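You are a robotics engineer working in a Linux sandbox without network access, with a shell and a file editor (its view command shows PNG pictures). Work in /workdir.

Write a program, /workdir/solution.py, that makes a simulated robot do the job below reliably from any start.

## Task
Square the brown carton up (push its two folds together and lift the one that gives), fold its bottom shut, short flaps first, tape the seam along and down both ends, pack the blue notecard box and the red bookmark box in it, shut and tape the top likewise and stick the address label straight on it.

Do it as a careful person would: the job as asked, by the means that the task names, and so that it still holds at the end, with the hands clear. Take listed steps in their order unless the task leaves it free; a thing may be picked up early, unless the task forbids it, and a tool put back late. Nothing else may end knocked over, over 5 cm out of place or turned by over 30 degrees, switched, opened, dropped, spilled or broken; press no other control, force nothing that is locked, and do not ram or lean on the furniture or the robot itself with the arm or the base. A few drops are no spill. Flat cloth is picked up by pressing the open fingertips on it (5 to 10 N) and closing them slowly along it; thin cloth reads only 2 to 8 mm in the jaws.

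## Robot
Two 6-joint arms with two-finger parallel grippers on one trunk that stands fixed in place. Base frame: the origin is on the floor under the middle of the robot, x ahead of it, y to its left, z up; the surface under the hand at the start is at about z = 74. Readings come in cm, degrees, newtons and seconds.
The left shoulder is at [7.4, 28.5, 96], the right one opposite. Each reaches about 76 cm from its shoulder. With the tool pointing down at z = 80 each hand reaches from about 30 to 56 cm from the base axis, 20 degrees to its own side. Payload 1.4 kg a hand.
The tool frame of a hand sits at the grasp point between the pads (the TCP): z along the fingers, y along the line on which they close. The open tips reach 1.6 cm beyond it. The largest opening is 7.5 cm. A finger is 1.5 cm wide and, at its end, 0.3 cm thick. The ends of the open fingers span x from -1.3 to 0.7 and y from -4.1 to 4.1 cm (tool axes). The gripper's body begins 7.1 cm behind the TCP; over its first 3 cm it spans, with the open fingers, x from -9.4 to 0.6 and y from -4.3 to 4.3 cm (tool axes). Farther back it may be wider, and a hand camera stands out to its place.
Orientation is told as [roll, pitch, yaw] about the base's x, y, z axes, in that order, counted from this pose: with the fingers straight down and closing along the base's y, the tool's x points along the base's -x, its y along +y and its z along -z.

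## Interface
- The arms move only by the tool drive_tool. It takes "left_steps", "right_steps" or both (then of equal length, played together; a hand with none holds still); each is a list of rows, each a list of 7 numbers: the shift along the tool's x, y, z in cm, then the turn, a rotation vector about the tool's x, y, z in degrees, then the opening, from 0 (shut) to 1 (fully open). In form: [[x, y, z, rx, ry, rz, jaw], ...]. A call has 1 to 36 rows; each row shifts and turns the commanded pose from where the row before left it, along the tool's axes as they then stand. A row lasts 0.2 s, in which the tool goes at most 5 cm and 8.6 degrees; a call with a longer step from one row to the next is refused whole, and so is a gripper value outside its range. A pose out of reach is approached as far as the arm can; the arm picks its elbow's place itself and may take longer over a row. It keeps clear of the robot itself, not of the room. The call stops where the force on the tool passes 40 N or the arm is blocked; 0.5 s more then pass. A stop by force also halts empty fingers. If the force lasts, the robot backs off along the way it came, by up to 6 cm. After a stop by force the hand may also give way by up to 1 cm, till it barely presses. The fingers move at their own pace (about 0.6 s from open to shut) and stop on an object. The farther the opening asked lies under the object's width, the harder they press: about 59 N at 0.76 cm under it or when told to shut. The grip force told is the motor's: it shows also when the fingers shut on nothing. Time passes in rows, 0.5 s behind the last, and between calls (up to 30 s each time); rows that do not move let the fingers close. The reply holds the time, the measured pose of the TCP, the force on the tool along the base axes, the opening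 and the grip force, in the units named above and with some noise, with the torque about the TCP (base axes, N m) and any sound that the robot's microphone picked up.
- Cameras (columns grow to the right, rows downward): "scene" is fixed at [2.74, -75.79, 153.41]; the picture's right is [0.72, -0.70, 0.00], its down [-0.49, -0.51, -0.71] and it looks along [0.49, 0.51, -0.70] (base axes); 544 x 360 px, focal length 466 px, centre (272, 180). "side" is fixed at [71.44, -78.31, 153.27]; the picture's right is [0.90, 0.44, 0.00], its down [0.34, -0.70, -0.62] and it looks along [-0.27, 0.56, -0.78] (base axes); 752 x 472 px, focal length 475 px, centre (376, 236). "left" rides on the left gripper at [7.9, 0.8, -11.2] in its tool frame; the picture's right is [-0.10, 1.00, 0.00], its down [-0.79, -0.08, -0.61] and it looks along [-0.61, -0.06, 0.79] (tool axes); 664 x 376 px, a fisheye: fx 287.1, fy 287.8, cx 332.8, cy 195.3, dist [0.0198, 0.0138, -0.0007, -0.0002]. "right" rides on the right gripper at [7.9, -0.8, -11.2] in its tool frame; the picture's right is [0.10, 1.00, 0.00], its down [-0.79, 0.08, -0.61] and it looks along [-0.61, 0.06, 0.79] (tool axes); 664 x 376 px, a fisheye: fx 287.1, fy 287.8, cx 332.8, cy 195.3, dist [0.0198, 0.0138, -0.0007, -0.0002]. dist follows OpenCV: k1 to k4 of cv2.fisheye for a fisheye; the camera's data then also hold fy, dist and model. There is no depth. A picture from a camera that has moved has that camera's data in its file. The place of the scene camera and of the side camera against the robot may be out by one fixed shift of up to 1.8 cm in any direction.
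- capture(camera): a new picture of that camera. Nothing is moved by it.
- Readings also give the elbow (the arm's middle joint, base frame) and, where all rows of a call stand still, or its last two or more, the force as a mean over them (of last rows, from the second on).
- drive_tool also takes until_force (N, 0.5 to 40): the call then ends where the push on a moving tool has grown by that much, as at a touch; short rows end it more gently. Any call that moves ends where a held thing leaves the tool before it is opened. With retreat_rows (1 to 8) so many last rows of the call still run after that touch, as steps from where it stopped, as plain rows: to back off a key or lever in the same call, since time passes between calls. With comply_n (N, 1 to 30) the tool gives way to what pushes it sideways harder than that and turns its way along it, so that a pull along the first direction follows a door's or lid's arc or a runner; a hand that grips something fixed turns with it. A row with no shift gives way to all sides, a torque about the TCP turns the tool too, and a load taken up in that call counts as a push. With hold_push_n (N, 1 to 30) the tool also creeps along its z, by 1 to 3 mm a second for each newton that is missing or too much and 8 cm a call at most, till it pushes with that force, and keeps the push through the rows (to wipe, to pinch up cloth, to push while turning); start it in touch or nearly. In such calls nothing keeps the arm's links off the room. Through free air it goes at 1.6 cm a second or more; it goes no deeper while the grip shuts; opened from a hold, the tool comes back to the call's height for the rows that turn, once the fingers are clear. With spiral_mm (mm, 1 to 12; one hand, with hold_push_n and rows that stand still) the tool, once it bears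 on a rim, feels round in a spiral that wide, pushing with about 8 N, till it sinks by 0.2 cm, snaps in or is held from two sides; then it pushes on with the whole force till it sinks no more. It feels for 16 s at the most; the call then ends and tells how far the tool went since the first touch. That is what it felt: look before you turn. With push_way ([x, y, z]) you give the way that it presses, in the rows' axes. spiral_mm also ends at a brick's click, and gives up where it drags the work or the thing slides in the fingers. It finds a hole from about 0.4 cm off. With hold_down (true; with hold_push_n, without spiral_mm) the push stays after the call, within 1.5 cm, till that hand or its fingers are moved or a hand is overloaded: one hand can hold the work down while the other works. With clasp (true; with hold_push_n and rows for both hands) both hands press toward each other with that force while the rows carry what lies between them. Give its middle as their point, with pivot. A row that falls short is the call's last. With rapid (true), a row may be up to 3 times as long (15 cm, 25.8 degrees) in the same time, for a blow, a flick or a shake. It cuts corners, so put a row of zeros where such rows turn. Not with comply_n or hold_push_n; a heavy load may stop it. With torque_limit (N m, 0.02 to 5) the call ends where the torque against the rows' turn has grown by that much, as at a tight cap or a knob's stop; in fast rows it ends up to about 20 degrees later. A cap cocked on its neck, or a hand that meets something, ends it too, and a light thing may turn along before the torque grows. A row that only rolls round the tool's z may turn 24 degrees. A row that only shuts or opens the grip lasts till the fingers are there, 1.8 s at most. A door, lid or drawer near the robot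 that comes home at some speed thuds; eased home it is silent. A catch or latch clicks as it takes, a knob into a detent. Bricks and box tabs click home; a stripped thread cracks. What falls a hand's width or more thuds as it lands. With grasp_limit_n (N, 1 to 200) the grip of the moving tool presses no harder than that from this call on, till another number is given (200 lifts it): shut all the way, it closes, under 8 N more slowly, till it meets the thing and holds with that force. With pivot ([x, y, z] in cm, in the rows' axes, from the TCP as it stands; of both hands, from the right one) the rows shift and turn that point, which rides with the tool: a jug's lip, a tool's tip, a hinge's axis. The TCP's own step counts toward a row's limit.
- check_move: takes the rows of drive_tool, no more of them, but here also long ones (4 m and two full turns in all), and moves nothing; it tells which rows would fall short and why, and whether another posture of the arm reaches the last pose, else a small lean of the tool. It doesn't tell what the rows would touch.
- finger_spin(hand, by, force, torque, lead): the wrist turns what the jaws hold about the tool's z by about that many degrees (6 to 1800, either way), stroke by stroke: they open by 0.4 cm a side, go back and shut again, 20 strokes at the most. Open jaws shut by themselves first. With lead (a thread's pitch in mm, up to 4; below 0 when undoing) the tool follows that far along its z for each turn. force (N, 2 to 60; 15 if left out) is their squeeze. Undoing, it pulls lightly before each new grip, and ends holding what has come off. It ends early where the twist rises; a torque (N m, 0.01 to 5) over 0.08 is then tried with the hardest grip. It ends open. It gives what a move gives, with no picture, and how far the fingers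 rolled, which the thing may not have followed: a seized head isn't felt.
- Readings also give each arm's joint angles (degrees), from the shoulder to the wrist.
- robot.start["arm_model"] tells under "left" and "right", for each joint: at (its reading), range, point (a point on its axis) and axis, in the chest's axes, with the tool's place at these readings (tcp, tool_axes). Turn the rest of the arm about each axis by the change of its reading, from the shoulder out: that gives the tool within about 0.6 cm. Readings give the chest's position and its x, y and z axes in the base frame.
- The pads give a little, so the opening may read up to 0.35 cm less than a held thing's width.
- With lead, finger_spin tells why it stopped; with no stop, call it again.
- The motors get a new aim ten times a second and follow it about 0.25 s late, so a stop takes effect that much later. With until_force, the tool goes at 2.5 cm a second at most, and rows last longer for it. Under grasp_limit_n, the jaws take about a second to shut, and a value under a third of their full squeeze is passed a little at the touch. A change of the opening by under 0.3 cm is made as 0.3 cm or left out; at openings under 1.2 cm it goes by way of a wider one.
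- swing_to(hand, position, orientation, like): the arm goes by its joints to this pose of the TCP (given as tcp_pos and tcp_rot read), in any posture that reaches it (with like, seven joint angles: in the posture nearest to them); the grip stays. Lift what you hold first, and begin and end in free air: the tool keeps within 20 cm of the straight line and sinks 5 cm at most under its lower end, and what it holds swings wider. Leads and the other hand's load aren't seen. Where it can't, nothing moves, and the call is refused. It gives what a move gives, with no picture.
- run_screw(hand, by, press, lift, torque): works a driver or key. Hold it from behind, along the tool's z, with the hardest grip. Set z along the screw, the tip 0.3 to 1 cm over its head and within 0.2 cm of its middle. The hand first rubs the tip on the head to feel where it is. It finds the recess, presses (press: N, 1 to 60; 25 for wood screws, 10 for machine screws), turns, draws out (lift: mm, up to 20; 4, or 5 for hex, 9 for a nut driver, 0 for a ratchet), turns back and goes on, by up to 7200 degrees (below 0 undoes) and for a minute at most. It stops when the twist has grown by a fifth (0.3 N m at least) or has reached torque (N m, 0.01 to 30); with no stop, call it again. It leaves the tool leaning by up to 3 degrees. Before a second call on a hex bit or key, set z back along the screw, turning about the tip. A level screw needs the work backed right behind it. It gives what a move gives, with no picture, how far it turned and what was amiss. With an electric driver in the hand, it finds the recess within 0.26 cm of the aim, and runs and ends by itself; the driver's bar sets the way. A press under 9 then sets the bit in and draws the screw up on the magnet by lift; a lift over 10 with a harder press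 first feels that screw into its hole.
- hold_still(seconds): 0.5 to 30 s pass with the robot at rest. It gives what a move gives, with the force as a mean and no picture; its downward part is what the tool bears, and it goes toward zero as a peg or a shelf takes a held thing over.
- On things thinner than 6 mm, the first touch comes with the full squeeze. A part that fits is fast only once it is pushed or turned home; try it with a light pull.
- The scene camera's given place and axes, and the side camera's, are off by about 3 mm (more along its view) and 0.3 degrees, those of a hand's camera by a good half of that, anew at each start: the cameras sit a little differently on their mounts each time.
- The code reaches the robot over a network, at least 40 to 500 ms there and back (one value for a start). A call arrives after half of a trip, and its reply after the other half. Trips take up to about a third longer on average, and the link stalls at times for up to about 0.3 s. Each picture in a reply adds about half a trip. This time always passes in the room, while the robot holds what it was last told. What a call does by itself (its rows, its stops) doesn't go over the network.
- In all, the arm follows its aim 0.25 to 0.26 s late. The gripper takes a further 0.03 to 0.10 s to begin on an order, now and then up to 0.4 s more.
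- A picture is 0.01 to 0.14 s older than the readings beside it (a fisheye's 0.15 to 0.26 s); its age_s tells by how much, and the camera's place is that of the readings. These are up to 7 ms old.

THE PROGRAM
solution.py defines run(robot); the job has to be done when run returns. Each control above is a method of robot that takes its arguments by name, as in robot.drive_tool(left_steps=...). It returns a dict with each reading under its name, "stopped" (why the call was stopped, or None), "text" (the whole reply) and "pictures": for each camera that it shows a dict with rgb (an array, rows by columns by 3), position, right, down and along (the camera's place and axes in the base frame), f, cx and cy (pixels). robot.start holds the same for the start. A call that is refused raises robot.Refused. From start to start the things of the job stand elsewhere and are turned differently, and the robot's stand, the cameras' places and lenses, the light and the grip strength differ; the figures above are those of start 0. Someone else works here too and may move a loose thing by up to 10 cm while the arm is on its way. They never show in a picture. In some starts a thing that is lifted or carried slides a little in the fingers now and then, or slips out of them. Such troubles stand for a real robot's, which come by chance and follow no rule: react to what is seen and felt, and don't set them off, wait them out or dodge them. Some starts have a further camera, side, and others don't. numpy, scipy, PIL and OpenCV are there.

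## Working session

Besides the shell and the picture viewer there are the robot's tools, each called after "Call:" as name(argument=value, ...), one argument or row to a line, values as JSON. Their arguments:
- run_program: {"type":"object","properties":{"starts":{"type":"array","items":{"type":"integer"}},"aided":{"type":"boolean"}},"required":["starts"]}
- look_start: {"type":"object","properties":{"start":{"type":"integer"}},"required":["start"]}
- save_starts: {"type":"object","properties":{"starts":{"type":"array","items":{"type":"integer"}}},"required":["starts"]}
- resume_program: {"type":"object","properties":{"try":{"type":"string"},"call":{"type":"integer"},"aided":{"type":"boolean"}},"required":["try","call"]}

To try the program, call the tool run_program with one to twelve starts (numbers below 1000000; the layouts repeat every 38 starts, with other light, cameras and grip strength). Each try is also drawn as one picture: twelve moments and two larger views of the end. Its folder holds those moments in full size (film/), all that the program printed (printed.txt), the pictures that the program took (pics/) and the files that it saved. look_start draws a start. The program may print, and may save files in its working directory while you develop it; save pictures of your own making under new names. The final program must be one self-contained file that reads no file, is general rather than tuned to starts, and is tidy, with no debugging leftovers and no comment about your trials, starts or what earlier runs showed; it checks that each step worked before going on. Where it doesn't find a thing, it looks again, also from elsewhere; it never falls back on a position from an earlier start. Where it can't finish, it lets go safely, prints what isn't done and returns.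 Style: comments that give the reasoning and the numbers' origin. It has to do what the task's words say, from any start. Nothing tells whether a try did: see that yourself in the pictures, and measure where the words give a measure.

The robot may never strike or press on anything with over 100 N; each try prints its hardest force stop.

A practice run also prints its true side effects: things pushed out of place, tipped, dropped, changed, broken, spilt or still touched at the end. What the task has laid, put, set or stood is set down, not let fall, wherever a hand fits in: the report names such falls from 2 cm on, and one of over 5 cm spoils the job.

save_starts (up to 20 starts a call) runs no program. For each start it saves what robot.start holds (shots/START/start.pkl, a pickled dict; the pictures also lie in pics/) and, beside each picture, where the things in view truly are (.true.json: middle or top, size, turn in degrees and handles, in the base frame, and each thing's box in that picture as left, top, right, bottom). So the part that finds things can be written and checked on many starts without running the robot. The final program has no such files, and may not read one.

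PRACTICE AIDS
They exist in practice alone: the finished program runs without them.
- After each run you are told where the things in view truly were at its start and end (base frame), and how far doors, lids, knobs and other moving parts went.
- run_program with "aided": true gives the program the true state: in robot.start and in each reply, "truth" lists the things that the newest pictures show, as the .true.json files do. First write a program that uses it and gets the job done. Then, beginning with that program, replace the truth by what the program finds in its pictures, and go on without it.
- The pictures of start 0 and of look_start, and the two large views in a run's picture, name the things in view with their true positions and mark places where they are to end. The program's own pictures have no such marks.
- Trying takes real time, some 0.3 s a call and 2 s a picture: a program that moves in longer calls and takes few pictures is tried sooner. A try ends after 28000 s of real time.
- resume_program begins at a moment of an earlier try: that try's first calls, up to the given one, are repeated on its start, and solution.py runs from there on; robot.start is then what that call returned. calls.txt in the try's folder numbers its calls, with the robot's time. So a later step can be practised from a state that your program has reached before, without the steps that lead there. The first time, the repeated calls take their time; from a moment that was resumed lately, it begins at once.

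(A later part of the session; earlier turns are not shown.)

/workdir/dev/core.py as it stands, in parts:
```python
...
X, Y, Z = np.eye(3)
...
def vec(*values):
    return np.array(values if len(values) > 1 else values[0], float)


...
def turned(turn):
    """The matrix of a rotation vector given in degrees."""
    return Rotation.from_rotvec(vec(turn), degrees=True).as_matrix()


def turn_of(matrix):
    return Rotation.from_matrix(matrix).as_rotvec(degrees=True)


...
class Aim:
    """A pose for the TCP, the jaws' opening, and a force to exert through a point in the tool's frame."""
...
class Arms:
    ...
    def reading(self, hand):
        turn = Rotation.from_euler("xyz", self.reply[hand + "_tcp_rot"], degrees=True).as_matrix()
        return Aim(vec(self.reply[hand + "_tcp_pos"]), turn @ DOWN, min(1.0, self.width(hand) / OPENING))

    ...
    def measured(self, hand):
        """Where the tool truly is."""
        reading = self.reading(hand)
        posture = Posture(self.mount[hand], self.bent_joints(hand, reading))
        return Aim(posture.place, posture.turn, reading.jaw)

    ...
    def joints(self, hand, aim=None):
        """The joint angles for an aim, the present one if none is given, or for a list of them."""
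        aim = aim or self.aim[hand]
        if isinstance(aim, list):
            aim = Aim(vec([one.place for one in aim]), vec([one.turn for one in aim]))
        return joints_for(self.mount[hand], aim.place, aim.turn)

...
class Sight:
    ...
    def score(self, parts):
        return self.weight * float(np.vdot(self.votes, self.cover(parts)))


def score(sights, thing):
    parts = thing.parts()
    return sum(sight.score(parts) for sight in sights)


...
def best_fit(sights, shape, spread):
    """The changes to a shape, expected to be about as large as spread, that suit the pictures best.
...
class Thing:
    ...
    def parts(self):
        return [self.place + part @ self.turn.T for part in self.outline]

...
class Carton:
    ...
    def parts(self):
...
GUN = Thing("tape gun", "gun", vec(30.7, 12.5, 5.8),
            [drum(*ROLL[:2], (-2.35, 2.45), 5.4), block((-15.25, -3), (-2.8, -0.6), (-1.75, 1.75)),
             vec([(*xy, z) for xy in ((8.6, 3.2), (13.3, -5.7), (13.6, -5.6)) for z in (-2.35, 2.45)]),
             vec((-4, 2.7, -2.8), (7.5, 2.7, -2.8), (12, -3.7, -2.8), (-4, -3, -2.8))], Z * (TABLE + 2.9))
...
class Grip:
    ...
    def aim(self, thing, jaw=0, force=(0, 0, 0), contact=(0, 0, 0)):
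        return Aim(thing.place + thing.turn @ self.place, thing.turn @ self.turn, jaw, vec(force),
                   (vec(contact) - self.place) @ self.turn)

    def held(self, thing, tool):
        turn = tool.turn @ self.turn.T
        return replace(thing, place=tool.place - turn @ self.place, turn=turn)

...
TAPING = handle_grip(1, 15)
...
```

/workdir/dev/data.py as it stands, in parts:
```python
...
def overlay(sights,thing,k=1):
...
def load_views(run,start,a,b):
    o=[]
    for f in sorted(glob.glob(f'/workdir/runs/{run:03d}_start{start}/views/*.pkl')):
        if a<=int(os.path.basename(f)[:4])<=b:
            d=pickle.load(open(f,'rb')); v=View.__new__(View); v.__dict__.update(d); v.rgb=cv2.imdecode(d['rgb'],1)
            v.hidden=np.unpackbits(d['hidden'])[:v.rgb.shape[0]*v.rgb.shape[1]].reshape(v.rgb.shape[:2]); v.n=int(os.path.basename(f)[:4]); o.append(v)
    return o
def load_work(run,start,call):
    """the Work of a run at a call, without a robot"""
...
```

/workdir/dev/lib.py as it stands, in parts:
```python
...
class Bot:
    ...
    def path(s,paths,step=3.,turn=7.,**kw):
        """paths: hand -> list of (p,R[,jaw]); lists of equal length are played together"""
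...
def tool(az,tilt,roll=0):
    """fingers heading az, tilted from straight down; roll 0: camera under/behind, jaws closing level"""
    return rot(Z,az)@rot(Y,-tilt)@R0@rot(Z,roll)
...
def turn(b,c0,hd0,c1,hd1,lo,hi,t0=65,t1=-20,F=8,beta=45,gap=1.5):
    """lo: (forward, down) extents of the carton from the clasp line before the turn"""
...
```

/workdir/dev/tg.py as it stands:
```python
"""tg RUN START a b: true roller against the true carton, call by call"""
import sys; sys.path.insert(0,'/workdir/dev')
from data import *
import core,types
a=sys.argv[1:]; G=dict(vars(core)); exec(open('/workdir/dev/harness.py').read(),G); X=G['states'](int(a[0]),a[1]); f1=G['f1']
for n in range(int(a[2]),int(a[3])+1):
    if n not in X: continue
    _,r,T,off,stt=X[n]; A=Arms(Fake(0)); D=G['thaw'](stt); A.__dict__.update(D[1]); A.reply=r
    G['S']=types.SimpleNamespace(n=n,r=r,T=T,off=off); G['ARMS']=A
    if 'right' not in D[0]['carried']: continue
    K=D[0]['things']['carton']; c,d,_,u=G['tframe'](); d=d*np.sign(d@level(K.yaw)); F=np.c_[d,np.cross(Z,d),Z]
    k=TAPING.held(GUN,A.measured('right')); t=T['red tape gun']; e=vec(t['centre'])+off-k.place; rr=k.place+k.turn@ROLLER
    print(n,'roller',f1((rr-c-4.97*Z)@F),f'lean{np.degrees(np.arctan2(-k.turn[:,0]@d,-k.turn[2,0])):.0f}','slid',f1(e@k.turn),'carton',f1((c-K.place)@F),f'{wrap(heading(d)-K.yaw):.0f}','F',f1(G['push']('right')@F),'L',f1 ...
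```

```bash
cd /workdir && cat src/70_tape.py; python3 dev/tg.py 112 146 415 445
```

```text
# ---------------------------------------------------------------- taping

# In the gun's frame: the roller that presses the tape on.
ROLLER, ROLLER_RADIUS = vec(14.25, -5.15, 0), 1.1
# From the carton's middle to the roller's, when it runs on an end wall.
ON_WALL = (LENGTH + CARD) / 2 + ROLLER_RADIUS


def gun_on(carton, along, up, lean):
    """The gun with its roller so far along and above the seam's middle, its handle leaning ahead."""
    d = level(carton.yaw)
    nose, back = -Z * cos(lean) - d * sin(lean), Z * sin(lean) - d * cos(lean)
    turn = np.c_[nose, back, cross(nose, back)]
    return replace(GUN, place=top_of(carton) + along * d + up * Z - turn @ ROLLER, turn=turn)


def rolling(carton, grip, steps):
    """Aims for steps of: along, up, lean, push along, push down."""
    return [grip.aim(gun_on(carton, along, up, lean), 0, ahead * level(carton.yaw) - down * Z, ROLLER)
            for along, up, lean, ahead, down in steps]


# The tape sticks from about 3.5 N on, and the joints' friction takes 1.5 N of each push. Round an edge
# the roller goes through the air; if it skips 5 cm of the way, the strip breaks off.
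AT_THE_WALL = (-ON_WALL, -5, -35)
UP_THE_WALL = ((*AT_THE_WALL, 5.5, 0), (-ON_WALL, -2.2, -30, 5.5, 0))
OVER_THE_EDGE = ((-ON_WALL, -1.5, -25, 2, 0), (-ON_WALL, 1.3, -15, 0, -1), (-9.6, 1.3, -5, 0, 0))
ONTO_THE_TOP = (OVER_THE_EDGE[-1], (-9.6, 1.1, 0, 0, 7), (-4, 1.1, 10, 1, 7))
ALONG_THE_TOP = ((2, 1.1, 20, 1, 8), (8, 1.1, 30, 1, 8), (9.5, 1.1, 32, 1, 7))
PAST_THE_END = ((10, 1.1, 33, 0, 1), (12.2, 1.1, 35, 0.5, 0))
ROUND_THE_END = (PAST_THE_END[-1], (12.4, -1.9, 44, 0, 1))
# On this wall the blade touches the tape once the gun leans by less than 40 degrees.
DOWN_THE_WALL = ((ON_WALL, -1.9, 47, -5, 2), (ON_WALL, -4, 48, -5, 2), (ON_WALL, -5.5, 48, -5, 2))
CUTTING = ((ON_WALL, -5.5, 40, -5, 0), (ON_WALL, -5.5, 32, -5, 0), (13.5, -5.5, 25, -3, 0), (16, -4, 25, 0, 0))
# A free length of 10 cm tears off at the blade.
TEARING = ((15, 7, 25, 0, 0),)
BEFORE_THE_WALL = (-16, -5, -35, 0, 0)
# Back over the carton, not past it: beside it the table may end.
GOING_BACK = ((15, 4, 25, 0, 0), (8, 4, 25, 0, 0), (0, 4, 15, 0, 0), (-9, 4, -5, 0, 0), (-15, 3, -20, 0, 0),
              (-16, -1, -30, 0, 0), BEFORE_THE_WALL)
FIRST_HALF = UP_THE_WALL + OVER_THE_EDGE + ONTO_THE_TOP
SECOND_HALF = ALONG_THE_TOP + PAST_THE_END + ROUND_THE_END + DOWN_THE_WALL + CUTTING + TEARING + GOING_BACK


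def steadying(carton, hold, force=0.0):
    """The shut left fingers on the far flap, clear of the tape, against the gun's push on the last wall."""
    along, towards, tilt, roll = hold
    return tips_at(top_of(carton) + carton.turn @ vec(along, -5, 0.1), pointing(towards, tilt, roll), 0, -force * Z)


# Ways to hold the left hand there: its heading, tilt and roll.
HOLDS = list(product((-105, -90), (72, 80), (-80, -45, 0)))
HOLDING_FORCE = 17
ACROSS_SEAM = (180, 50)


def hold_for(work, carton, alongs=(5, 7)):
    """The best way for the left hand to steady the carton while the gun passes, and the room left."""
    arms, load = work.arms, TAPING.load(GUN)
    way = rolling(carton, TAPING, SECOND_HALF)
    gun_arm = arms.commanded_balls("right", way, load)
    handle_end = vec([aim.place + aim.turn @ load.balls[0, :3] for aim in way])

    def rate(hold):
        steady = steadying(carton, hold, HOLDING_FORCE)
        yield slack(arms.joints("left", steady.shifted(4 * Z))) - 2
        yield work.ease(replace(carton, upper=SHUT), without=[GUN.name], loads={"right": load}, right=way, left=steady)
        # The robot lets the right fingers come no nearer than 5.2 cm to the left elbow.
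        yield gap_between(arms.commanded_balls("left", [steady]), gun_arm).min() - 5.2
        # The handle swings out towards the left forearm, and meets it 10.4 cm from the middle of its widest part.
        left = Posture(arms.mount["left"], arms.joints("left", steady))
        yield np.linalg.norm(handle_end - (0.85 * left.forearm_root + 0.15 * left.knuckle), axis=1).min() - 10.4

    return roomiest(((along, *hold) for along in alongs for hold in HOLDS), rate, 2.5)


def roll_on(work, grip, steps, holding):
    """Take the gun through the steps while the left hand takes up its push. Returns what was heard."""
    arms, d = work.arms, level(work.carton.yaw)
    arms.heard = ""
    # One call a step: the arms then catch up with their aims, and the roller cuts no corners.
    for aim in rolling(work.carton, grip, steps):
        arms.move(step=1, turn=4, right=aim, left=replace(holding, force=holding.force - 0.5 * (aim.force @ d) * d))
    return arms.heard


def roller_along(work, grip):
    gun = grip.held(GUN, work.arms.measured("right"))
    return (gun.place + gun.turn @ ROLLER - work.carton.place) @ level(work.carton.yaw)


def caught_up(work, grip, steps):
    """The steps, farther on by what the roller is behind the first: the tape's pull holds the soft arm back."""
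    lag = np.clip(steps[0][0] - roller_along(work, grip), 0, 1.2)
    return [(along + lag, *rest) for along, *rest in steps]


def follow_wall(work, grip):
    """The push may have slid the carton along; the roller shows where its wall now is."""
    work.note(work.carton.slid((roller_along(work, grip) + ON_WALL) * level(work.carton.yaw)))


def lay_tape(work, grip, pressing, hold):
    """Lay one strip from end wall to end wall. Tape that sticks and unwinds is heard to rip."""
    arms = work.arms
    # Only the table's friction, a quarter of this force at worst, holds the carton against the roller.
    pressing = replace(pressing, force=-22 * Z)
    for push in (5.5, 7):
        heard = roll_on(work, grip, [(*AT_THE_WALL, force, 0) for force in (1, push)], pressing)
        follow_wall(work, grip)
        if "rip" in heard:
            break
    roll_on(work, grip, UP_THE_WALL, pressing)
    follow_wall(work, grip)
    roll_on(work, grip, OVER_THE_EDGE, pressing)
    roll_on(work, grip, caught_up(work, grip, ONTO_THE_TOP), pressing)
    check(roller_along(work, grip) > -8, "the roller has not got onto the top")
    # From here on the tape holds the flaps down, and the left hand makes way for the gun.
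    arms.move(left=[replace(pressing, force=np.zeros(3)), pressing.backed(6)])
    beside, steady = steadying(work.carton, hold), steadying(work.carton, hold, HOLDING_FORCE)
    work.travel(GUN.name, left=beside.shifted(4 * Z))
    arms.move(step=1, left=[beside, steady])
    roll_on(work, grip, ALONG_THE_TOP, steady)
    roll_on(work, grip, [*caught_up(work, grip, ALONG_THE_TOP[-1:]), *PAST_THE_END], steady)
    roll_on(work, grip, [*caught_up(work, grip, ROUND_THE_END), *DOWN_THE_WALL], steady)
    if "snap" not in roll_on(work, grip, CUTTING, steady):
        roll_on(work, grip, TEARING, steady)
    back = rolling(work.carton, grip, GOING_BACK)
    arms.move(right=back, left=[beside] + [beside.backed(3).shifted(2 * Z)] * (len(back) - 1))


def tape_seam(work):
    # Pressed down nearer its corner, the carton turns more easily, so that is only for want of room.
    arms, (hold, room) = work.arms, hold_for(work, work.carton, [5])
    if room < 0.7:
        hold = hold_for(work, work.carton)[0]
    open_on, pressing = on_both_longs(work.carton, ACROSS_SEAM, 4, 35, 0), shutting(work.carton, ACROSS_SEAM, 4)
    grip = pick(work, "right", GUN.name, lambda gun: TAPING)
    work.travel(left=open_on.shifted(5 * Z))
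    arms.move(step=1, left=[open_on, *pressing])
    work.note(replace(work.carton, upper=SHUT))
    parked, (ready,) = work.things[GUN.name], rolling(work.carton, grip, [BEFORE_THE_WALL])
    arms.move(step=1, right=grip.aim(parked).shifted(LOW * Z))
    carry(work, "right", GUN.name, skimming(work, "right", GUN, grip, grip.aim(parked), ready))
    grip = seated(work, "right", GUN, grip)
    lay_tape(work, grip, pressing[-1], hold)
    carry(work, "right", GUN.name, skimming(work, "right", GUN, grip, grip.aim(parked), arms.aim["right"])[::-1])
    put(work, "right", parked, seated(work, "right", GUN, grip))


def bare_share(views, middle, way, steps):
    """The share of those steps along a face's middle line at which there is seen to be no tape.

    Against the card beside it, the tape is redder by 0.25 and yellower by 0.6 in log colour; where it
    glares it is pinker by 0.15 instead. Pixels that are overexposed or whiter than the card tell nothing.
    """
    across = np.arange(-6, 6.1, 0.25)
    points = middle + steps[:, None, None] * way[0] + across[:, None] * cross(*way)
    votes = np.zeros(len(steps))
    for view in views:
        colours, free = view.sample(points)
        hues, sides = -np.diff(tint_and_light(colours)[0], axis=-1), free & (np.abs(across) > 4)
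        sharpness = (unit(view.place - middle) @ way[1] - 0.25) * view.focal[0] / np.linalg.norm(view.place - middle)
        if sharpness > 0 and sides.sum() > 10:
            redder, yellower = np.moveaxis(hues - np.median(hues[sides], axis=0), -1, 0)
            taped = (redder > 0.08) | (yellower > 0.25) | (redder - yellower > 0.09)
            vote = np.where(taped, 2, -1.0 * (colours.max(axis=-1) < 245) * (yellower > -0.12))
            votes += sharpness * (vote * free)[:, np.abs(across) < 0.8].sum(axis=1)
    return (votes < 0).mean()


def gaps_in_tape(work):
    """The shares that lack tape: of the seam, and of the first 4 cm down each end wall."""
    carton, top, d = work.carton, top_of(work.carton), level(work.carton.yaw)
    ends = [(top + out * (LENGTH + CARD) / 2, out) for out in (d, -d)]
    views = [view for hand, (edge, out) in zip(HANDS, ends) for view in work.look_at(hand, edge, 20, (45, 60), out)]
    views += work.picture(*work.eyes.fixed)
    return [bare_share(views, top, (d, Z), np.arange(-10, 10, 0.25)),
            *(bare_share(views, edge, (-Z, out), np.arange(1.2, 4, 0.2)) for edge, out in ends)]
415 roller [-43.4 9.1 -14.1] lean88 slid [0.2 0.2 -0.2] carton [-0.0 0.0 -0.1] -1 F [-0.1 -0.7 -0.6] L [-0.6 -0.0 -0.3] 
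416 roller [-43.4 9.2 -14.1] lean88 slid [0.2 0.2 -0.1] carton [-0.0 -0.1 -0.1] -1 F [-0.1 -0.7 -0.5] L [-0.2 0.2 -14.5] 
417 roller [-43.0 9.2 -10.8] lean88 slid [0.3 0.2 -0.3] carton [-0.0 -0.1 -0.1] -1 F [0.2 -0.3 5.5] L [-0.2 0.3 -14.5] 
418 roller [-15.4 0.7 -11.3] lean-41 slid [0.0 0.1 -0.2] carton [-0.0 -0.1 -0.1] -1 F [0.9 0.5 4.7] L [-0.2 0.3 -14.5] 
419 roller [-15.9 0.1 -5.3] lean-36 slid [-0.0 0.1 -0.2] carton [-0.0 -0.1 -0.1] -1 F [-1.5 -1.1 4.9] L [-0.2 0.3 -14.5] 
420 roller [-15.9 0.1 -5.2] lean-36 slid [0.0 0.2 -0.2] carton [-0.0 -0.1 -0.1] -1 F [-1.4 -1.2 4.8] L [-0.2 0.3 -14.5] 
421 roller [-15.9 0.1 -5.2] lean-36 slid [0.0 0.2 -0.2] carton [-0.0 -0.1 -0.1] -1 F [-1.4 -1.2 4.8] L [-0.2 0.3 -14.5] 
422 roller [-15.9 0.1 -5.2] lean-36 slid [0.0 0.2 -0.2] carton [-0.0 -0.1 -0.1] -1 F [-1.4 -1.2 4.8] L [-0.2 0.3 -14.5] 
423 roller [-15.9 0.1 -5.2] lean-36 slid [0.0 0.2 -0.2] carton [-0.0 -0.1 -0.1] -1 F [-1.4 -1.2 4.8] L [-0.2 0.3 -14.5] 
424 roller [-15.9 0.1 -5.2] lean-36 slid [0.0 0.2 -0.2] carton [-0.0 -0.1 -0.1] -1 F [-1.4 -1.2 4.8] L [-0.2 0.3 -14.5] 
425 roller [-11.7 0.3 -7.2] lean-33 slid [-0.0 0.2 -0.2] carton [-0.0 -0.1 -0.1] -1 F [0.7 -1.2 4.3] L [0.3 0.1 -21.7] 
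426 roller [-11.6 0.3 -7.3] lean-33 slid [-0.1 0.2 -0.1] carton [-0.0 -0.1 -0.1] -1 F [5.0 -0.8 4.5] L [0.6 0.2 -19.9] 
427 roller [-11.7 0.5 -7.1] lean-34 slid [-0.0 0.2 -0.2] carton [1.1 -0.1 -0.1] -1 F [-0.2 -1.2 4.8] L [2.5 0.5 -19.9] 
428 roller [-11.7 0.5 -7.1] lean-34 slid [-0.1 0.1 -0.2] carton [1.1 -0.1 -0.1] -1 F [5.7 -0.8 4.8] L [0.4 0.4 -19.5] 
429 roller [-11.7 0.5 -7.1] lean-34 slid [-0.2 0.1 -0.2] carton [1.2 -0.1 -0.1] -1 F [4.1 -0.6 4.8] L [1.1 0.3 -19.6] 
430 roller [-11.7 0.8 -4.6] lean-30 slid [-0.1 0.2 -0.1] carton [1.2 -0.1 -0.1] -1 F [4.1 -1.9 5.4] L [1.1 0.2 -19.6] rip
431 roller [-11.6 0.5 -3.7] lean-25 slid [0.0 0.2 -0.1] carton [1.0 -0.1 -0.1] -1 F [0.7 -0.4 5.0] L [1.9 0.3 -20.2] 
432 roller [-12.1 0.5 -0.4] lean-15 slid [-0.1 0.2 -0.1] carton [1.0 -0.1 -0.1] -1 F [-0.7 -1.1 4.6] L [1.9 0.3 -20.8] 
433 roller [-11.5 0.3 -0.9] lean-4 slid [0.0 0.2 -0.1] carton [1.0 -0.1 -0.1] -1 F [0.2 0.2 4.8] L [1.9 0.3 -20.8] 
434 roller [-11.5 0.2 -0.9] lean-2 slid [0.0 0.3 -0.1] carton [1.0 -0.1 -0.1] -1 F [0.9 0.0 4.8] L [1.9 0.3 -20.8] 
435 roller [-11.5 3.0 -4.7] lean1 slid [0.0 0.3 -0.0] carton [1.0 -0.1 -0.1] -1 F [1.9 0.1 4.5] L [1.9 0.3 -20.8] 
436 roller [-11.4 2.4 -4.1] lean16 slid [0.1 0.4 -0.1] carton [1.8 0.9 -0.0] -6 F [7.5 1.3 5.2] L [1.6 0.5 -20.7] 
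437 roller [-11.7 2.3 -5.5] lean8 slid [0.0 0.3 -0.2] carton [8.5 1.8 -0.1] -12 F [1.8 0.6 4.4] L [-0.4 0.3 -2.9] 
438 roller [-11.7 2.9 -5.7] lean5 slid [0.0 0.2 -0.2] carton [10.5 1.6 -0.0] -9 F [0.3 0.6 4.4] L [1.8 0.5 1.3] 
439 roller [-12.8 7.2 -1.0] lean5 slid [-0.0 0.1 -0.3] carton [10.8 1.9 -0.1] -9 F [-0.1 1.7 5.1] L [1.9 0.6 1.4] 
440 roller [-12.7 7.2 -1.0] lean5 slid [0.0 0.0 -0.2] carton [10.8 1.9 -0.1] -9 F [-0.2 1.7 5.1] L [0.6 0.0 1.7] 
441 roller [-44.7 -4.2 -1.6] lean-82 slid [0.3 0.1 -0.1] carton [10.8 1.9 -0.1] -9 F [0.9 -1.2 4.2] L [0.4 -0.0 1.9] snap
442 roller [-53.9 0.9 -9.4] lean24 slid [0.3 0.2 -0.2] carton [10.8 1.9 -0.1] -9 F [0.5 -1.9 4.3] L [0.4 -0.0 1.9] 
443 roller [-53.9 0.8 -9.4] lean19 slid [0.1 0.1 -0.2] carton [10.8 1.9 -0.1] -9 F [0.4 -1.8 4.2] L [0.4 -0.0 1.9] 
444 roller [-53.9 0.8 -9.4] lean19 slid [0.1 0.1 -0.2] carton [10.8 1.9 -0.1] -9 F [0.4 -1.8 4.2] L [0.4 -0.0 1.9] 
445 roller [-53.9 0.8 -9.4] lean19 slid [0.1 0.1 -0.2] carton [10.8 1.9 -0.1] -9 F [0.4 -1.8 4.2] L [0.4 -0.0 1.9] 
```

```bash
cd /workdir && sed -n 413,437p runs/112_start146/calls.txt | cut -c1-200; cat > /tmp/a.py <<'E'
import sys; sys.path.insert(0,'/workdir/dev')
from data import *
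import core
G=dict(vars(core)); exec(open('/workdir/dev/harness.py').read(),G); X=G['states'](112,'146')
for n in range(416,437):
    if n not in X: continue
    w=load_work(112,'146',n); a=w.arms; r=a.reply
    rd=a.reading('right'); c=a.command['right']; m=a.measured('right'); aim=a.aim['right']
    print(n,'read',np.round(rd.place,1),'cmd',np.round(c.place,1),'meas',np.round(m.place,1),'aim',np.round(aim.place,1),'q',np.round(a.joints('right',m)),a.adrift,[ (k,v) for k,v in r.items() if 'reach' in k or 'kept' in k or 'note' in k])
print(X[425][1].get('text'))
E
python3 /tmp/a.py
```

```text
413 824.2 s capture
414 825.4 s drive_tool
415 831.2 s drive_tool
416 836.6 s drive_tool
417 838.6 s drive_tool
418 846.4 s drive_tool
419 848.1 s drive_tool
420 849.2 s hold_still
421 849.2 s capture
422 849.4 s capture
423 849.5 s capture
424 849.6 s capture
425 851.9 s drive_tool
426 853.2 s drive_tool
427 854.8 s drive_tool
428 856.5 s drive_tool
429 857.5 s drive_tool
430 859.0 s drive_tool
431 860.5 s drive_tool
432 862.2 s drive_tool
433 863.8 s drive_tool
434 864.8 s drive_tool
435 866.4 s drive_tool
436 868.9 s drive_tool
437 871.5 s drive_tool
416 read [ 44.2 -63.3  77.4] cmd [ 44.3 -63.1  77.2] meas [ 44.1 -62.4  76.9] aim [ 44.2 -62.3  76.7] q [-50.  58.  71.  46.  13. 101.] set() []
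417 read [ 44.2 -63.   80.8] cmd [ 45.8 -63.   83.6] meas [ 43.9 -62.2  80.2] aim [ 44.2 -62.3  80.7] q [-50.  54.  69.  52.  13. 101.] set() []
418 read [ 62.9 -41.1  93.4] cmd [ 62.9 -40.5  96.5] meas [ 62.7 -41.   92.7] aim [ 62.8 -40.8  93.3] q [-26.  54.  64.  11.  66.   5.] set() []
419 read [ 63.  -39.7 100.9] cmd [ 62.7 -39.1 104. ] meas [ 62.9 -39.7 100.2] aim [ 62.9 -39.5 100.8] q [-25.  51.  55.  21.  69.   1.] set() []
420 read [ 63.  -39.7 101. ] cmd [ 62.7 -39.1 104. ] meas [ 62.9 -39.7 100.3] aim [ 62.9 -39.5 100.8] q [-25.  51.  55.  21.  69.   1.] set() []
421 read [ 63.  -39.7 101. ] cmd [ 62.7 -39.1 104. ] meas [ 62.9 -39.7 100.3] aim [ 62.9 -39.5 100.8] q [-25.  51.  55.  21.  69.   1.] set() []
422 read [ 63.  -39.7 101. ] cmd [ 62.7 -39.1 104. ] meas [ 62.9 -39.7 100.3] aim [ 62.9 -39.5 100.8] q [-25.  51.  55.  21.  69.   1.] set() []
423 read [ 63.  -39.7 101. ] cmd [ 62.7 -39.1 104. ] meas [ 62.9 -39.7 100.3] aim [ 62.9 -39.5 100.8] q [-25.  51.  55.  21.  69.   1.] set() []
424 read [ 63.  -39.7 101. ] cmd [ 62.7 -39.1 104. ] meas [ 62.9 -39.7 100.3] aim [ 62.9 -39.5 100.8] q [-25.  51.  55.  21.  69.   1.] set() []
425 read [ 59.6 -36.2  99.6] cmd [ 58.7 -34.7 101.8] meas [ 59.5 -36.1  98.9] aim [ 59.1 -35.6  99. ] q [-23.  37.  82.   2.  66.   3.] set() []
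426 read [ 59.4 -35.9  99.5] cmd [ 56.6 -32.2 101.3] meas [ 59.4 -36.   98.9] aim [ 59.1 -35.6  99. ] q [-23.  37.  83.   2.  66.   3.] set() []
427 read [ 59.9 -36.4  99.4] cmd [ 59.4 -35.5 101.9] meas [ 59.7 -36.4  98.8] aim [ 59.8 -36.4  99. ] q [-23.  39.  79.   6.  66.   2.] set() []
428 read [ 59.8 -36.2  99.4] cmd [ 56.7 -32.3 101.3] meas [ 59.8 -36.3  98.7] aim [ 59.8 -36.4  99. ] q [-23.  39.  79.   6.  67.   2.] set() []
429 read [ 59.8 -36.3  99.4] cmd [ 57.4 -33.1 101.3] meas [ 59.8 -36.4  98.7] aim [ 59.9 -36.5  99. ] q [-23.  39.  79.   6.  67.   3.] set() []
430 read [ 59.  -35.5 102.9] cmd [ 56.6 -32.1 105.2] meas [ 59.  -35.6 102.2] aim [ 59.1 -35.6 102.9] q [-22.  34.  78.  12.  65.  -1.] set() []
431 read [ 58.3 -34.3 105. ] cmd [ 57.4 -33.  107.4] meas [ 58.1 -34.3 104.2] aim [ 58.2 -34.5 104.6] q [-21.  28.  82.  10.  63.  -3.] set() []
432 read [ 56.6 -32.4 110.1] cmd [ 56.7 -32.  113.2] meas [ 56.4 -32.3 109.2] aim [ 56.5 -32.3 109. ] q [-18.  19.  84.  14.  58.  -9.] set() []
433 read [ 53.8 -28.9 111.1] cmd [ 53.8 -28.2 114.2] meas [ 53.6 -28.9 110.1] aim [ 53.2 -28.3 110.1] q [-13.   7.  98.   7.  50. -14.] set() []
434 read [ 53.4 -28.5 111.2] cmd [ 53.1 -27.4 114.2] meas [ 53.3 -28.5 110.3] aim [ 52.6 -27.5 110.1] q [-12.   5. 100.   6.  48. -14.] set() []
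435 read [ 52.2 -28.1 107.6] cmd [ 51.8 -26.6 109.7] meas [ 52.  -28.1 106.6] aim [ 51.6 -26.3 110.3] q [-10.   3. 106.   8.  42. -21.] set() []
436 read [ 47.6 -23.1 108.4] cmd [ 45.3 -19.1 109.1] meas [ 47.4 -23.3 107.3] aim [ 46.  -19.4 110.6] q [  3. -13. 121.   3.  22. -26.] set() []
None
```

```bash
cd /workdir && cat dev/data.py | sed -n 1,70p; cat src/30_shapes.py | sed -n 1,150p
```

```text
"""calibrated survey views of saved runs"""
import sys,pickle,glob,os,json; sys.path.insert(0,'/workdir/dev')
from core import *
import lib
np.set_printoptions(precision=2,suppress=True,linewidth=170)
class Fake:
    def __init__(s,start): s.start=pickle.load(open(f'/workdir/shots/{start%38}/start.pkl','rb'))
def survey(d):
    start=int(d.split('start')[-1]); f=d+'/cal.pkl'
    r=Fake(start); a=Arms(r); e=Eyes(r,a)
    if os.path.exists(f): T,V,a.mount,e.seat=pickle.load(open(f,'rb'))
    else: T,V,e.told=pickle.load(open(d+'/views.pkl','rb'))
    W=[]
    for v in V: w=View.__new__(View); w.__dict__.update(v); W.append(w)
    if not os.path.exists(f):
        e.seat=dict(e.told); calibrate(e,W); pickle.dump((T,[w.__dict__ for w in W],a.mount,e.seat),open(f,'wb'))
    for w in W: table_in(w)
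    return T,W,e

def overlay(sights,thing,k=1):
    o=[]
    for s in sights:
        im=np.clip(s.colours,0,255).astype('u1'); vt=np.stack([np.clip(-s.votes,0,1)*160,np.clip(s.votes,0,1)*200,(s.votes==0)*120],-1).astype('u1')
        cs,_=cv2.findContours(s.cover(thing.parts()),cv2.RETR_LIST,cv2.CHAIN_APPROX_NONE)
        cv2.drawContours(im,cs,-1,(0,255,255),1); cv2.drawContours(vt,cs,-1,(255,255,255),1)
        o+=[cv2.resize(x,(int(220*k),)*2) for x in(im,vt)]
    return o

def load_views(run,start,a,b):
    o=[]
    for f in sorted(glob.glob(f'/workdir/runs/{run:03d}_start{start}/views/*.pkl')):
        if a<=int(os.path.basename(f)[:4])<=b:
            d=pickle.load(open(f,'rb')); v=View.__new__(View); v.__dict__.update(d); v.rgb=cv2.imdecode(d['rgb'],1)
            v.hidden=np.unpackbits(d['hidden'])[:v.rgb.shape[0]*v.rgb.shape[1]].reshape(v.rgb.shape[:2]); v.n=int(os.path.basename(f)[:4]); o.append(v)
    return o
def load_work(run,start,call):
    """the Work of a run at a call, without a robot"""
    import core
    G=dict(vars(core)); exec(open('/workdir/dev/harness.py').read(),G)
    n,r,T,off,stt=G['states'](run,start)[call]; w=Work.__new__(Work); w.arms=Arms(Fake(0)); w.eyes=Eyes.__new__(Eyes)
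    for o,d in zip((w,w.arms,w.eyes),G['thaw'](stt)): o.__dict__.update(d)
    w.arms.reply=r; w.T=T; w.off=off
    return w

# ---------------------------------------------------------------- shapes in pictures

def above(value, edge, soft=0.04):
    return np.clip((value - edge) / (2 * soft) + 0.5, 0, 1)


def colour_classes(colours, view):
    """How well each pixel fits each material, from 0 to 1.

    The table is neutral grey, so its colour in the same picture takes out the lamp and the camera.
    The edges lie midway between the materials' log colour ratios.
    """
    tint, light = tint_and_light(colours)
    tint, light = tint - view.table_tint, light - view.table_light
    # An overexposed channel may be brighter than it reads, so it never counts as the darker one.
    dim = 9.0 * (colours < 250)
    redder, yellower = (np.clip(tint[..., k] - tint[..., k + 1], -dim[..., k], dim[..., k + 1]) for k in (0, 1))
    red = above(redder, 0.25, 0.08) * above(0.55 * redder, yellower)
    card = above(yellower, 0.15) * above(yellower, 0.9 * redder)
    roll = above(yellower, 0.45, 0.1)
    blue = above(-redder - yellower, 0.2, 0.06)
    white = above(light, 0.45, 0.1) * above(0.14, np.abs(yellower)) * above(0.3, np.abs(redder))
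    pale = above(light, 0.4, 0.1) * above(yellower, -0.14) * above(redder, -0.15)
    # Glare turns any material pale or white, and the small boxes have white in their print.
    return {"card": np.maximum(card, 0.5 * white), "gun": np.max([red, roll, 0.7 * pale], axis=0), "white": white,
            "blue": np.maximum(blue, 0.75 * white), "red": np.maximum(red, 0.75 * white), "pure red": red}


def silhouette(size, pixels, parts):
    """A mask of the convex parts, whose corners fall on those pixels."""
    mask, pixels, first = np.zeros(size, np.uint8), (16 * pixels).astype(np.int32), 0
    for part in parts:
        corners, first = pixels[first:first + len(part)], first + len(part)
        if len(part) > 4:
            cv2.fillConvexPoly(mask, cv2.convexHull(corners), 1, cv2.LINE_8, 4)
        elif cv2.contourArea(corners, oriented=True) < 0:
            # Four corners stand for a plate of bare metal, which from its outer side hides the rest.
            cv2.fillConvexPoly(mask, corners, 0, cv2.LINE_8, 4)
    return mask


class Sight:
    """What one picture says about a thing: a cut-out around it, each pixel for it or against it."""

    def __init__(self, view, centre, radius, material, table, others=()):
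        ray = centre - view.place
        far = np.linalg.norm(ray)
        slope = min(1.4, radius / np.sqrt(max(far ** 2 - radius ** 2, 1)))
        self.place, self.turn = view.place, axes(ray, view.turn[:, 0] + 1e-3)
        self.focal = min(1.3 * view.focal[0], 130 / slope)
        self.half = int(self.focal * slope)
        steps = np.arange(-self.half, self.half + 1) / self.focal
        self.rays = np.stack(np.broadcast_arrays(steps, steps[:, None], 1), axis=-1) @ self.turn.T
        self.colours, free = view.sample(self.place + self.rays)
        for other in others:
            free &= self.cover(other.parts()) == 0
        classes = colour_classes(self.colours, view)
        votes = 2 * classes[material] - 1
        # Beyond the table the room may have any dull colour, so there only pure red proves a match.
        behind = self.place + self.rays * (TABLE - self.place[2]) / np.minimum(self.rays[..., 2:], -1e-3)
        votes = np.where((table.distance(behind) < 0.1) | (classes["pure red"] > 0.9), votes, np.minimum(votes, 0))
        self.votes = (votes * free).astype(np.float32)
        # A pixel's area at the thing, with the sharper picture counting for more.
        self.weight = far / self.focal

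    def cover(self, parts):
        p = (np.concatenate(parts) - self.place) @ self.turn
        return silhouette(self.rays.shape[:2], self.half + self.focal * p[:, :2] / np.maximum(p[:, 2:], 1), parts)

    def score(self, parts):
        return self.weight * float(np.vdot(self.votes, self.cover(parts)))


def score(sights, thing):
    parts = thing.parts()
    return sum(sight.score(parts) for sight in sights)


def agreement(sights, parts):
    """From -1 to 1, how far the pixels inside the outline show the thing, and the share seen at all."""
    masks = [sight.cover(parts) for sight in sights]
    seen = sum(s.weight * np.abs(s.votes[m > 0]).sum() for s, m in zip(sights, masks))
    whole = sum(s.weight * m.sum() for s, m in zip(sights, masks))
    return sum(sight.score(parts) for sight in sights) / (seen + 1), seen / (whole + 1)


def best_fit(sights, shape, spread):
    """The changes to a shape, expected to be about as large as spread, that suit the pictures best.

    An evolution strategy: try a cloud of changes, then move and reshape the cloud towards the best.
    """
    random, size = np.random.default_rng(0), len(spread)
    middle, cloud = np.zeros(size), np.eye(size)
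    for _ in range(14 + 2 * size):
        tries = random.multivariate_normal(middle, cloud, 16 + 4 * size)
        scores = [score(sights, shape(one * spread)) - 0.5 * one @ one for one in tries]
        best = tries[np.argsort(scores)[-4 - size:]] - middle
        middle, cloud = middle + best.mean(axis=0), 0.4 * cloud + 0.6 * best.T @ best / len(best)
    return shape(middle * spread)


def block(x, y, z):
    """The corners of a block between those limits."""
    return vec([(a, b, c) for a in x for b in y for c in z])


def drum(x, y, z, radius):
    return vec([(x + radius * cos(a), y + radius * sin(a), c) for a in range(0, 360, 20) for c in z])


@dataclass
class Thing:
    """A rigid thing: its outline as convex parts, and the box around it, in its own frame."""
    name: str
    material: str
    size: np.ndarray
    outline: list
    place: np.ndarray = field(default_factory=lambda: np.zeros(3))
    turn: np.ndarray = field(default_factory=lambda: np.eye(3))

    def parts(self):
        return [self.place + part @ self.turn.T for part in self.outline]

    def box(self):
        return Box(self.place, self.turn, self.size / 2)

    def slid(self, change):
        return replace(self, place=self.place + (*change[:2], 0), turn=turned(Z * change[2]) @ self.turn)

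    def tumbled(self, change):
        return replace(self, place=self.place + change[:3], turn=turned(change[3:]) @ self.turn)

    @property
    def yaw(self):
        return heading(self.turn[:, 0])


def brick(name, material, size, height=None):
    size = vec(size)
    return Thing(name, material, size, [block(*np.outer(size, (-0.5, 0.5)))],
                 Z * (TABLE + (height or size[2] / 2)))


def lidded(name, material, size):
    """A box of which only the lid, the upper three fifths, is coloured."""
    x, y, z = np.outer(size, (-0.5, 0.5))
    return replace(brick(name, material, size), outline=[block(x, y, z * (0.2, 1))])
```

```bash
cd /workdir && cat > /tmp/a.py <<'E'
import sys; sys.path.insert(0,'/workdir/dev')
from data import *
w=load_work(112,'146',424); V=load_views(112,'146',420,424); print([(v.n) for v in V])
thing,grip=GUN,TAPING; tool=w.arms.measured('right')
def slid(change):
    return grip.held(thing, Aim(tool.place + tool.turn @ (change * (1, 0, 1)), tool.turn @ turned(change * Y)))
sights = w.sights(grip.held(thing, tool), V)
fits = [(grip.held(thing, tool), 0)]
fits += [(best_fit(sights, slid, vec(0.5, turn, 0.5)), chance) for turn, chance in ((0, 60), (4, 150))]
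rows=[]
for f,c in fits:
    print(score(sights,f),[round(s.score(f.parts())) for s in sights],f.place-fits[0][0].place,turn_of(f.turn@fits[0][0].turn.T))
    rows.append(np.hstack(overlay(sights,f,0.8))[...,::-1])
cv2.imwrite('v/a.png',np.vstack(rows))
E
python3 /tmp/a.py
```

```text
[421, 422, 423, 424]
198.9683562709959 [20, 129, 54, -4] [0. 0. 0.] [0. 0. 0.]
286.38746615674705 [148, 130, 11, -3] [ 1.16 -0.72  1.79] [0. 0. 0.]
332.30619682739706 [173, 103, 57, -1] [0.55 0.39 0.05] [ 6.58 -8.25 -7.58]
```

View /workdir/v/a.png

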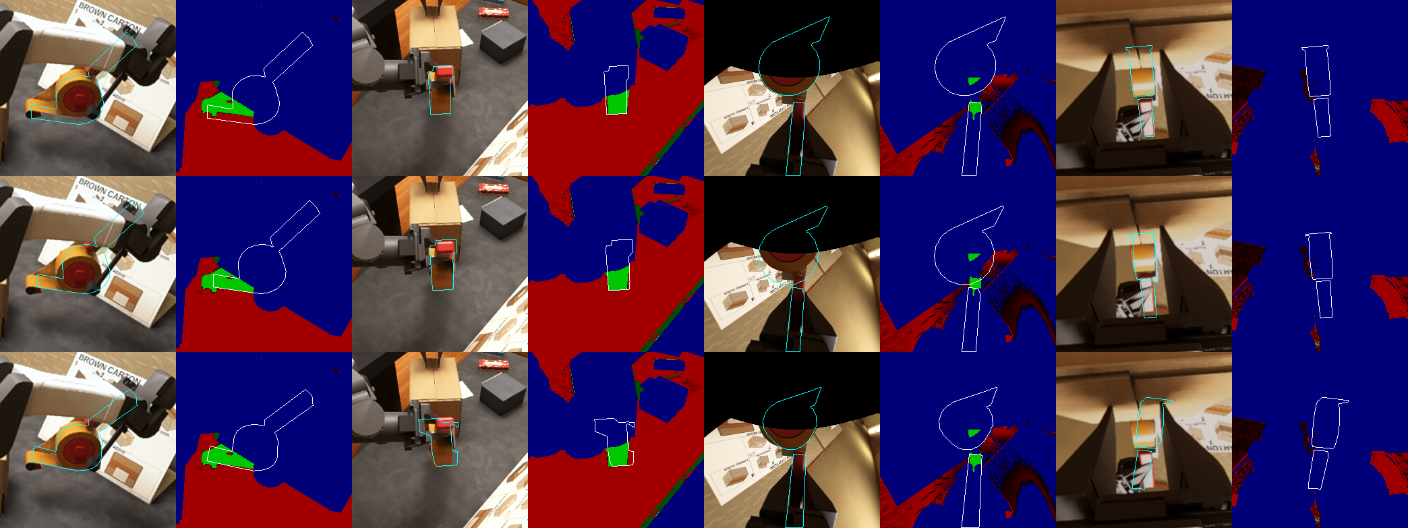

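```bash
cd /workdir && ls dev; ls -d runs/*/views | wc -l; du -sh runs; df -h /workdir | tail -1; cat dev/tg.py; sed -n '/^def lidded/,$p' src/30_shapes.py | grep -n "GUN\|ROLL" 
```

```text
__pycache__
all.sh
build.py
ch.py
core.py
cs.py
data.py
drift.py
ed.py
ends.py
gaps.py
gs.py
gunhist.py
harness.py
hist.py
jt.py
lay.py
layouts.pkl
lib.py
mock.py
plan.py
seat.py
seat2.py
sheet.py
slips.py
snd.py
tab.py
tab2.py
tg.py
th.py
tr.py
vv.py
165
16G	runs
/dev/vda        252G   18G   65G  22% /
"""tg RUN START a b: true roller against the true carton, call by call"""
import sys; sys.path.insert(0,'/workdir/dev')
from data import *
import core,types
a=sys.argv[1:]; G=dict(vars(core)); exec(open('/workdir/dev/harness.py').read(),G); X=G['states'](int(a[0]),a[1]); f1=G['f1']
for n in range(int(a[2]),int(a[3])+1):
    if n not in X: continue
    _,r,T,off,stt=X[n]; A=Arms(Fake(0)); D=G['thaw'](stt); A.__dict__.update(D[1]); A.reply=r
    G['S']=types.SimpleNamespace(n=n,r=r,T=T,off=off); G['ARMS']=A
    if 'right' not in D[0]['carried']: continue
    K=D[0]['things']['carton']; c,d,_,u=G['tframe'](); d=d*np.sign(d@level(K.yaw)); F=np.c_[d,np.cross(Z,d),Z]
    k=TAPING.held(GUN,A.measured('right')); t=T['red tape gun']; e=vec(t['centre'])+off-k.place; rr=k.place+k.turn@ROLLER
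    print(n,'roller',f1((rr-c-4.97*Z)@F),f'lean{np.degrees(np.arctan2(-k.turn[:,0]@d,-k.turn[2,0])):.0f}','slid',f1(e@k.turn),'carton',f1((c-K.place)@F),f'{wrap(heading(d)-K.yaw):.0f}','F',f1(G['push']('right')@F),'L',f1(G['push']('left')@F),r.get('heard') or '')
133:ROLL = vec(3.75, 0.85, 0)
135:GUN = Thing("tape gun", "gun", vec(30.7, 12.5, 5.8),
136:            [drum(*ROLL[:2], (-2.35, 2.45), 5.4), block((-15.25, -3), (-2.8, -0.6), (-1.75, 1.75)),
140:ANY_ROLL = Thing(GUN.name, "gun", vec(9, 9, 2), [drum(0, 0, (-1, 1), 4.5)], Z * (TABLE + 4.3))
```

```bash
cd /workdir && cat dev/seat2.py; sed -n 128,142p src/30_shapes.py; cat src/20_eyes.py | sed -n 1,110p
```

```text
import sys; sys.path.insert(0,'/workdir/dev')
from plan import *
import core
def cases():
    for run,start,n,stt,r,t,off in pickle.load(open('/tmp/seat.pkl','rb')):
        w=Work.__new__(Work); w.arms=Arms(Fake(0)); w.eyes=Eyes.__new__(Eyes)
        for o,dd in zip((w,w.arms,w.eyes),H['thaw'](stt)): o.__dict__.update(dd)
        w.arms.reply=r; V=load_views(run,start,n,n+3); V=[v for i,v in enumerate(V) if v.n==n+i]
        grip=w.carried['right'][1]; tool=w.arms.measured('right'); k=grip.held(GUN,tool)
        c=(vec(t['centre'])+off-k.place)@k.turn; h=(vec(t['handles'][0])-t['centre'])@k.turn
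        yield (run,start,n),w,V,grip,tool,k,c,h
if __name__=='__main__':
  for tag,w,V,grip,tool,k,c,h in cases():
    a=wrap(heading(h)-heading(vec(-9.3,-1.7,0)))
    def slid(change): return grip.held(GUN, Aim(tool.place + tool.turn @ (change * (1, 0, 1)), tool.turn @ turned(change * Y)))
    f=w.fit(k,V,slid,(0.5,4,0.5)); true=c+turned(Z*a)@ROLLER-ROLLER
    print(tag,len(V),f'z{k.place[2]:.0f}','true roller',true[:2].round(1),f'{a:.0f}','fit',None if not f else ((f.place+f.turn@ROLLER-k.place)@k.turn-ROLLER)[:2].round(1))
    def slid(self, change):
        return replace(self, place=self.place + (*change[:2], 0), turn=turned(Z * change[2]) @ self.turn)

    def tumbled(self, change):
        return replace(self, place=self.place + change[:3], turn=turned(change[3:]) @ self.turn)

    @property
    def yaw(self):
        return heading(self.turn[:, 0])


def brick(name, material, size, height=None):
    size = vec(size)
    return Thing(name, material, size, [block(*np.outer(size, (-0.5, 0.5)))],
                 Z * (TABLE + (height or size[2] / 2)))

# ---------------------------------------------------------------- the cameras

class View:
    """A picture with its camera's place, axes (right, down, along) and lens."""

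    def __init__(self, camera, picture):
        self.camera = camera
        self.rgb = picture["rgb"]
        self.place = vec(picture["position"])
        self.turn = Rotation.from_matrix(np.c_[picture["right"], picture["down"], picture["along"]]).as_matrix()
        self.focal = vec(picture["f"], picture.get("fy", picture["f"]))
        self.middle = vec(picture["cx"], picture["cy"])
        self.bend = [*picture["dist"][::-1], 1] if picture.get("model") == "fisheye" else None
        # Pixels that show the robot itself or what it holds.
        self.hidden = np.zeros(self.rgb.shape[:2], np.uint8)
        self.joints = None
        self.table_tint, self.table_light = np.zeros(3), 4.6

    def pixels(self, points):
        p = (points - self.place) @ self.turn
        if self.bend is None:
            return self.middle + self.focal * p[..., :2] / np.maximum(p[..., 2:], 1e-3)
        across = np.linalg.norm(p[..., :2], axis=-1, keepdims=True) + 1e-9
        angle = np.arctan2(across, p[..., 2:])
        return self.middle + self.focal * p[..., :2] / across * angle * np.polyval(self.bend, angle ** 2)

    def sample(self, points):
        """The colours seen at a grid of points, and where the view of them is free."""
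        at = self.pixels(points).astype(np.float32)
        colours = cv2.remap(self.rgb.astype(np.float32), at, None, cv2.INTER_LINEAR)
        free = cv2.remap(1 - self.hidden.astype(np.float32), at, None, cv2.INTER_LINEAR) > 0.99
        rays = points - self.place
        # A fisheye's picture ends in a black rim some 62 degrees off its axis.
        return colours, free & (rays @ self.turn[:, 2] > cos(60) * np.linalg.norm(rays, axis=-1))

    def hide(self, centres, radii):
        around = np.arange(0, 360, 24)[:, None]
        for centre, radius in zip(centres, radii):
            ray = centre - self.place
            far = np.linalg.norm(ray)
            if far > radius + 0.3 and ray @ self.turn[:, 2] > 0:
                a, b, _ = axes(ray, self.turn[:, 0] + 1e-3).T
                rim = centre + (a * cos(around) + b * sin(around)) * radius / np.sqrt(1 - (radius / far) ** 2)
                cv2.fillPoly(self.hidden, [np.clip(self.pixels(rim), -3000, 3000).astype(np.int32)], 1)


# The robot's mast and its head, as balls (x, y, z, radius): they may stand before a fixed camera.
MAST = vec([(-6, 0, z, 4.5) for z in range(95, 150, 5)] + [(-2, y, 155, 7.5) for y in (-8, -3, 3, 8)])


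class Eyes:
    """Takes pictures and puts their cameras where they truly are."""

    def __init__(self, robot, arms):
        self.robot, self.arms = robot, arms
        pictures = robot.start["pictures"]
        self.fixed = [camera for camera in ("scene", "side") if camera in pictures]
        # Each camera's place and axes, as told and as found: in its tool's frame, or else the room's.
        self.told = {}
        for camera in (*HANDS, *self.fixed):
            view = View(camera, pictures.get(camera) or robot.capture(camera=camera)["pictures"][camera])
            tool = arms.reading(camera) if camera in HANDS else Aim(np.zeros(3), np.eye(3))
            self.told[camera] = ((view.place - tool.place) @ tool.turn, tool.turn.T @ view.turn)
        self.seat = dict(self.told)

    def take(self, camera):
        view = View(camera, self.robot.capture(camera=camera)["pictures"][camera])
        if camera in HANDS:
            place, turn = self.told[camera]
            turn = view.turn @ turn.T
            view.joints = self.arms.bent_joints(camera, Aim(view.place - turn @ place, turn))
        self.locate(view)
        for hand in HANDS:
            own = hand == camera
            joints = view.joints if own else self.arms.joints(hand, self.arms.measured(hand))
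            centres, radii = self.arms.balls(hand, joints, self.arms.reading(hand).jaw)
            view.hide(centres, radii + (0.35 if own else 1.2))
        view.hide(MAST[:, :3], MAST[:, 3])
        table_in(view)
        return view

    def locate(self, view):
        view.place, view.turn = self.seat[view.camera]
        if view.camera in HANDS:
            tool = Posture(self.arms.mount[view.camera], view.joints)
            view.place, view.turn = tool.place + tool.turn @ view.place, tool.turn @ view.turn


def tint_and_light(colours):
    """Log colour split into a part that shade does not change and the brightness."""
    logs = np.log(colours + 6)
    light = logs.mean(axis=-1)
    return logs - light[..., None], light


# ---------------------------------------------------------------- calibration

# The readings of the arms are off by some degrees a joint, which puts the fingers centimetres
# from where they are believed to be. The table's mottled top serves as a target: the same spot,
# seen from many postures, has to come out at the same place.
PER_CM = 3
PLAN = np.stack(np.broadcast_arrays(*np.ix_(np.arange(14, 96, 1 / PER_CM), np.arange(-78, 54, 1 / PER_CM)),
                                    TABLE), axis=-1)
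# Postures of the right arm (the left one mirrors them) in which each joint takes widely different
# angles while the camera looks at the table and the hand stays 15 cm above it.
SURVEY = vec((-25, 6, 84, 75, -18, -6), (-26, -26, 147, -3, 31, -86), (-24, -12, 130, 48, 70, -1),
             (-19, 18, 116, 65, 53, 100), (3, 24, 68, 73, -11, 67), (34, 42, 43, 69, 5, -102),
             (55, 22, 111, 61, -45, -96), (63, 21, 115, 27, -74, -61))
MIRROR = {"left": vec(-1, 1, 1, 1, -1, -1), "right": np.ones(6)}
```

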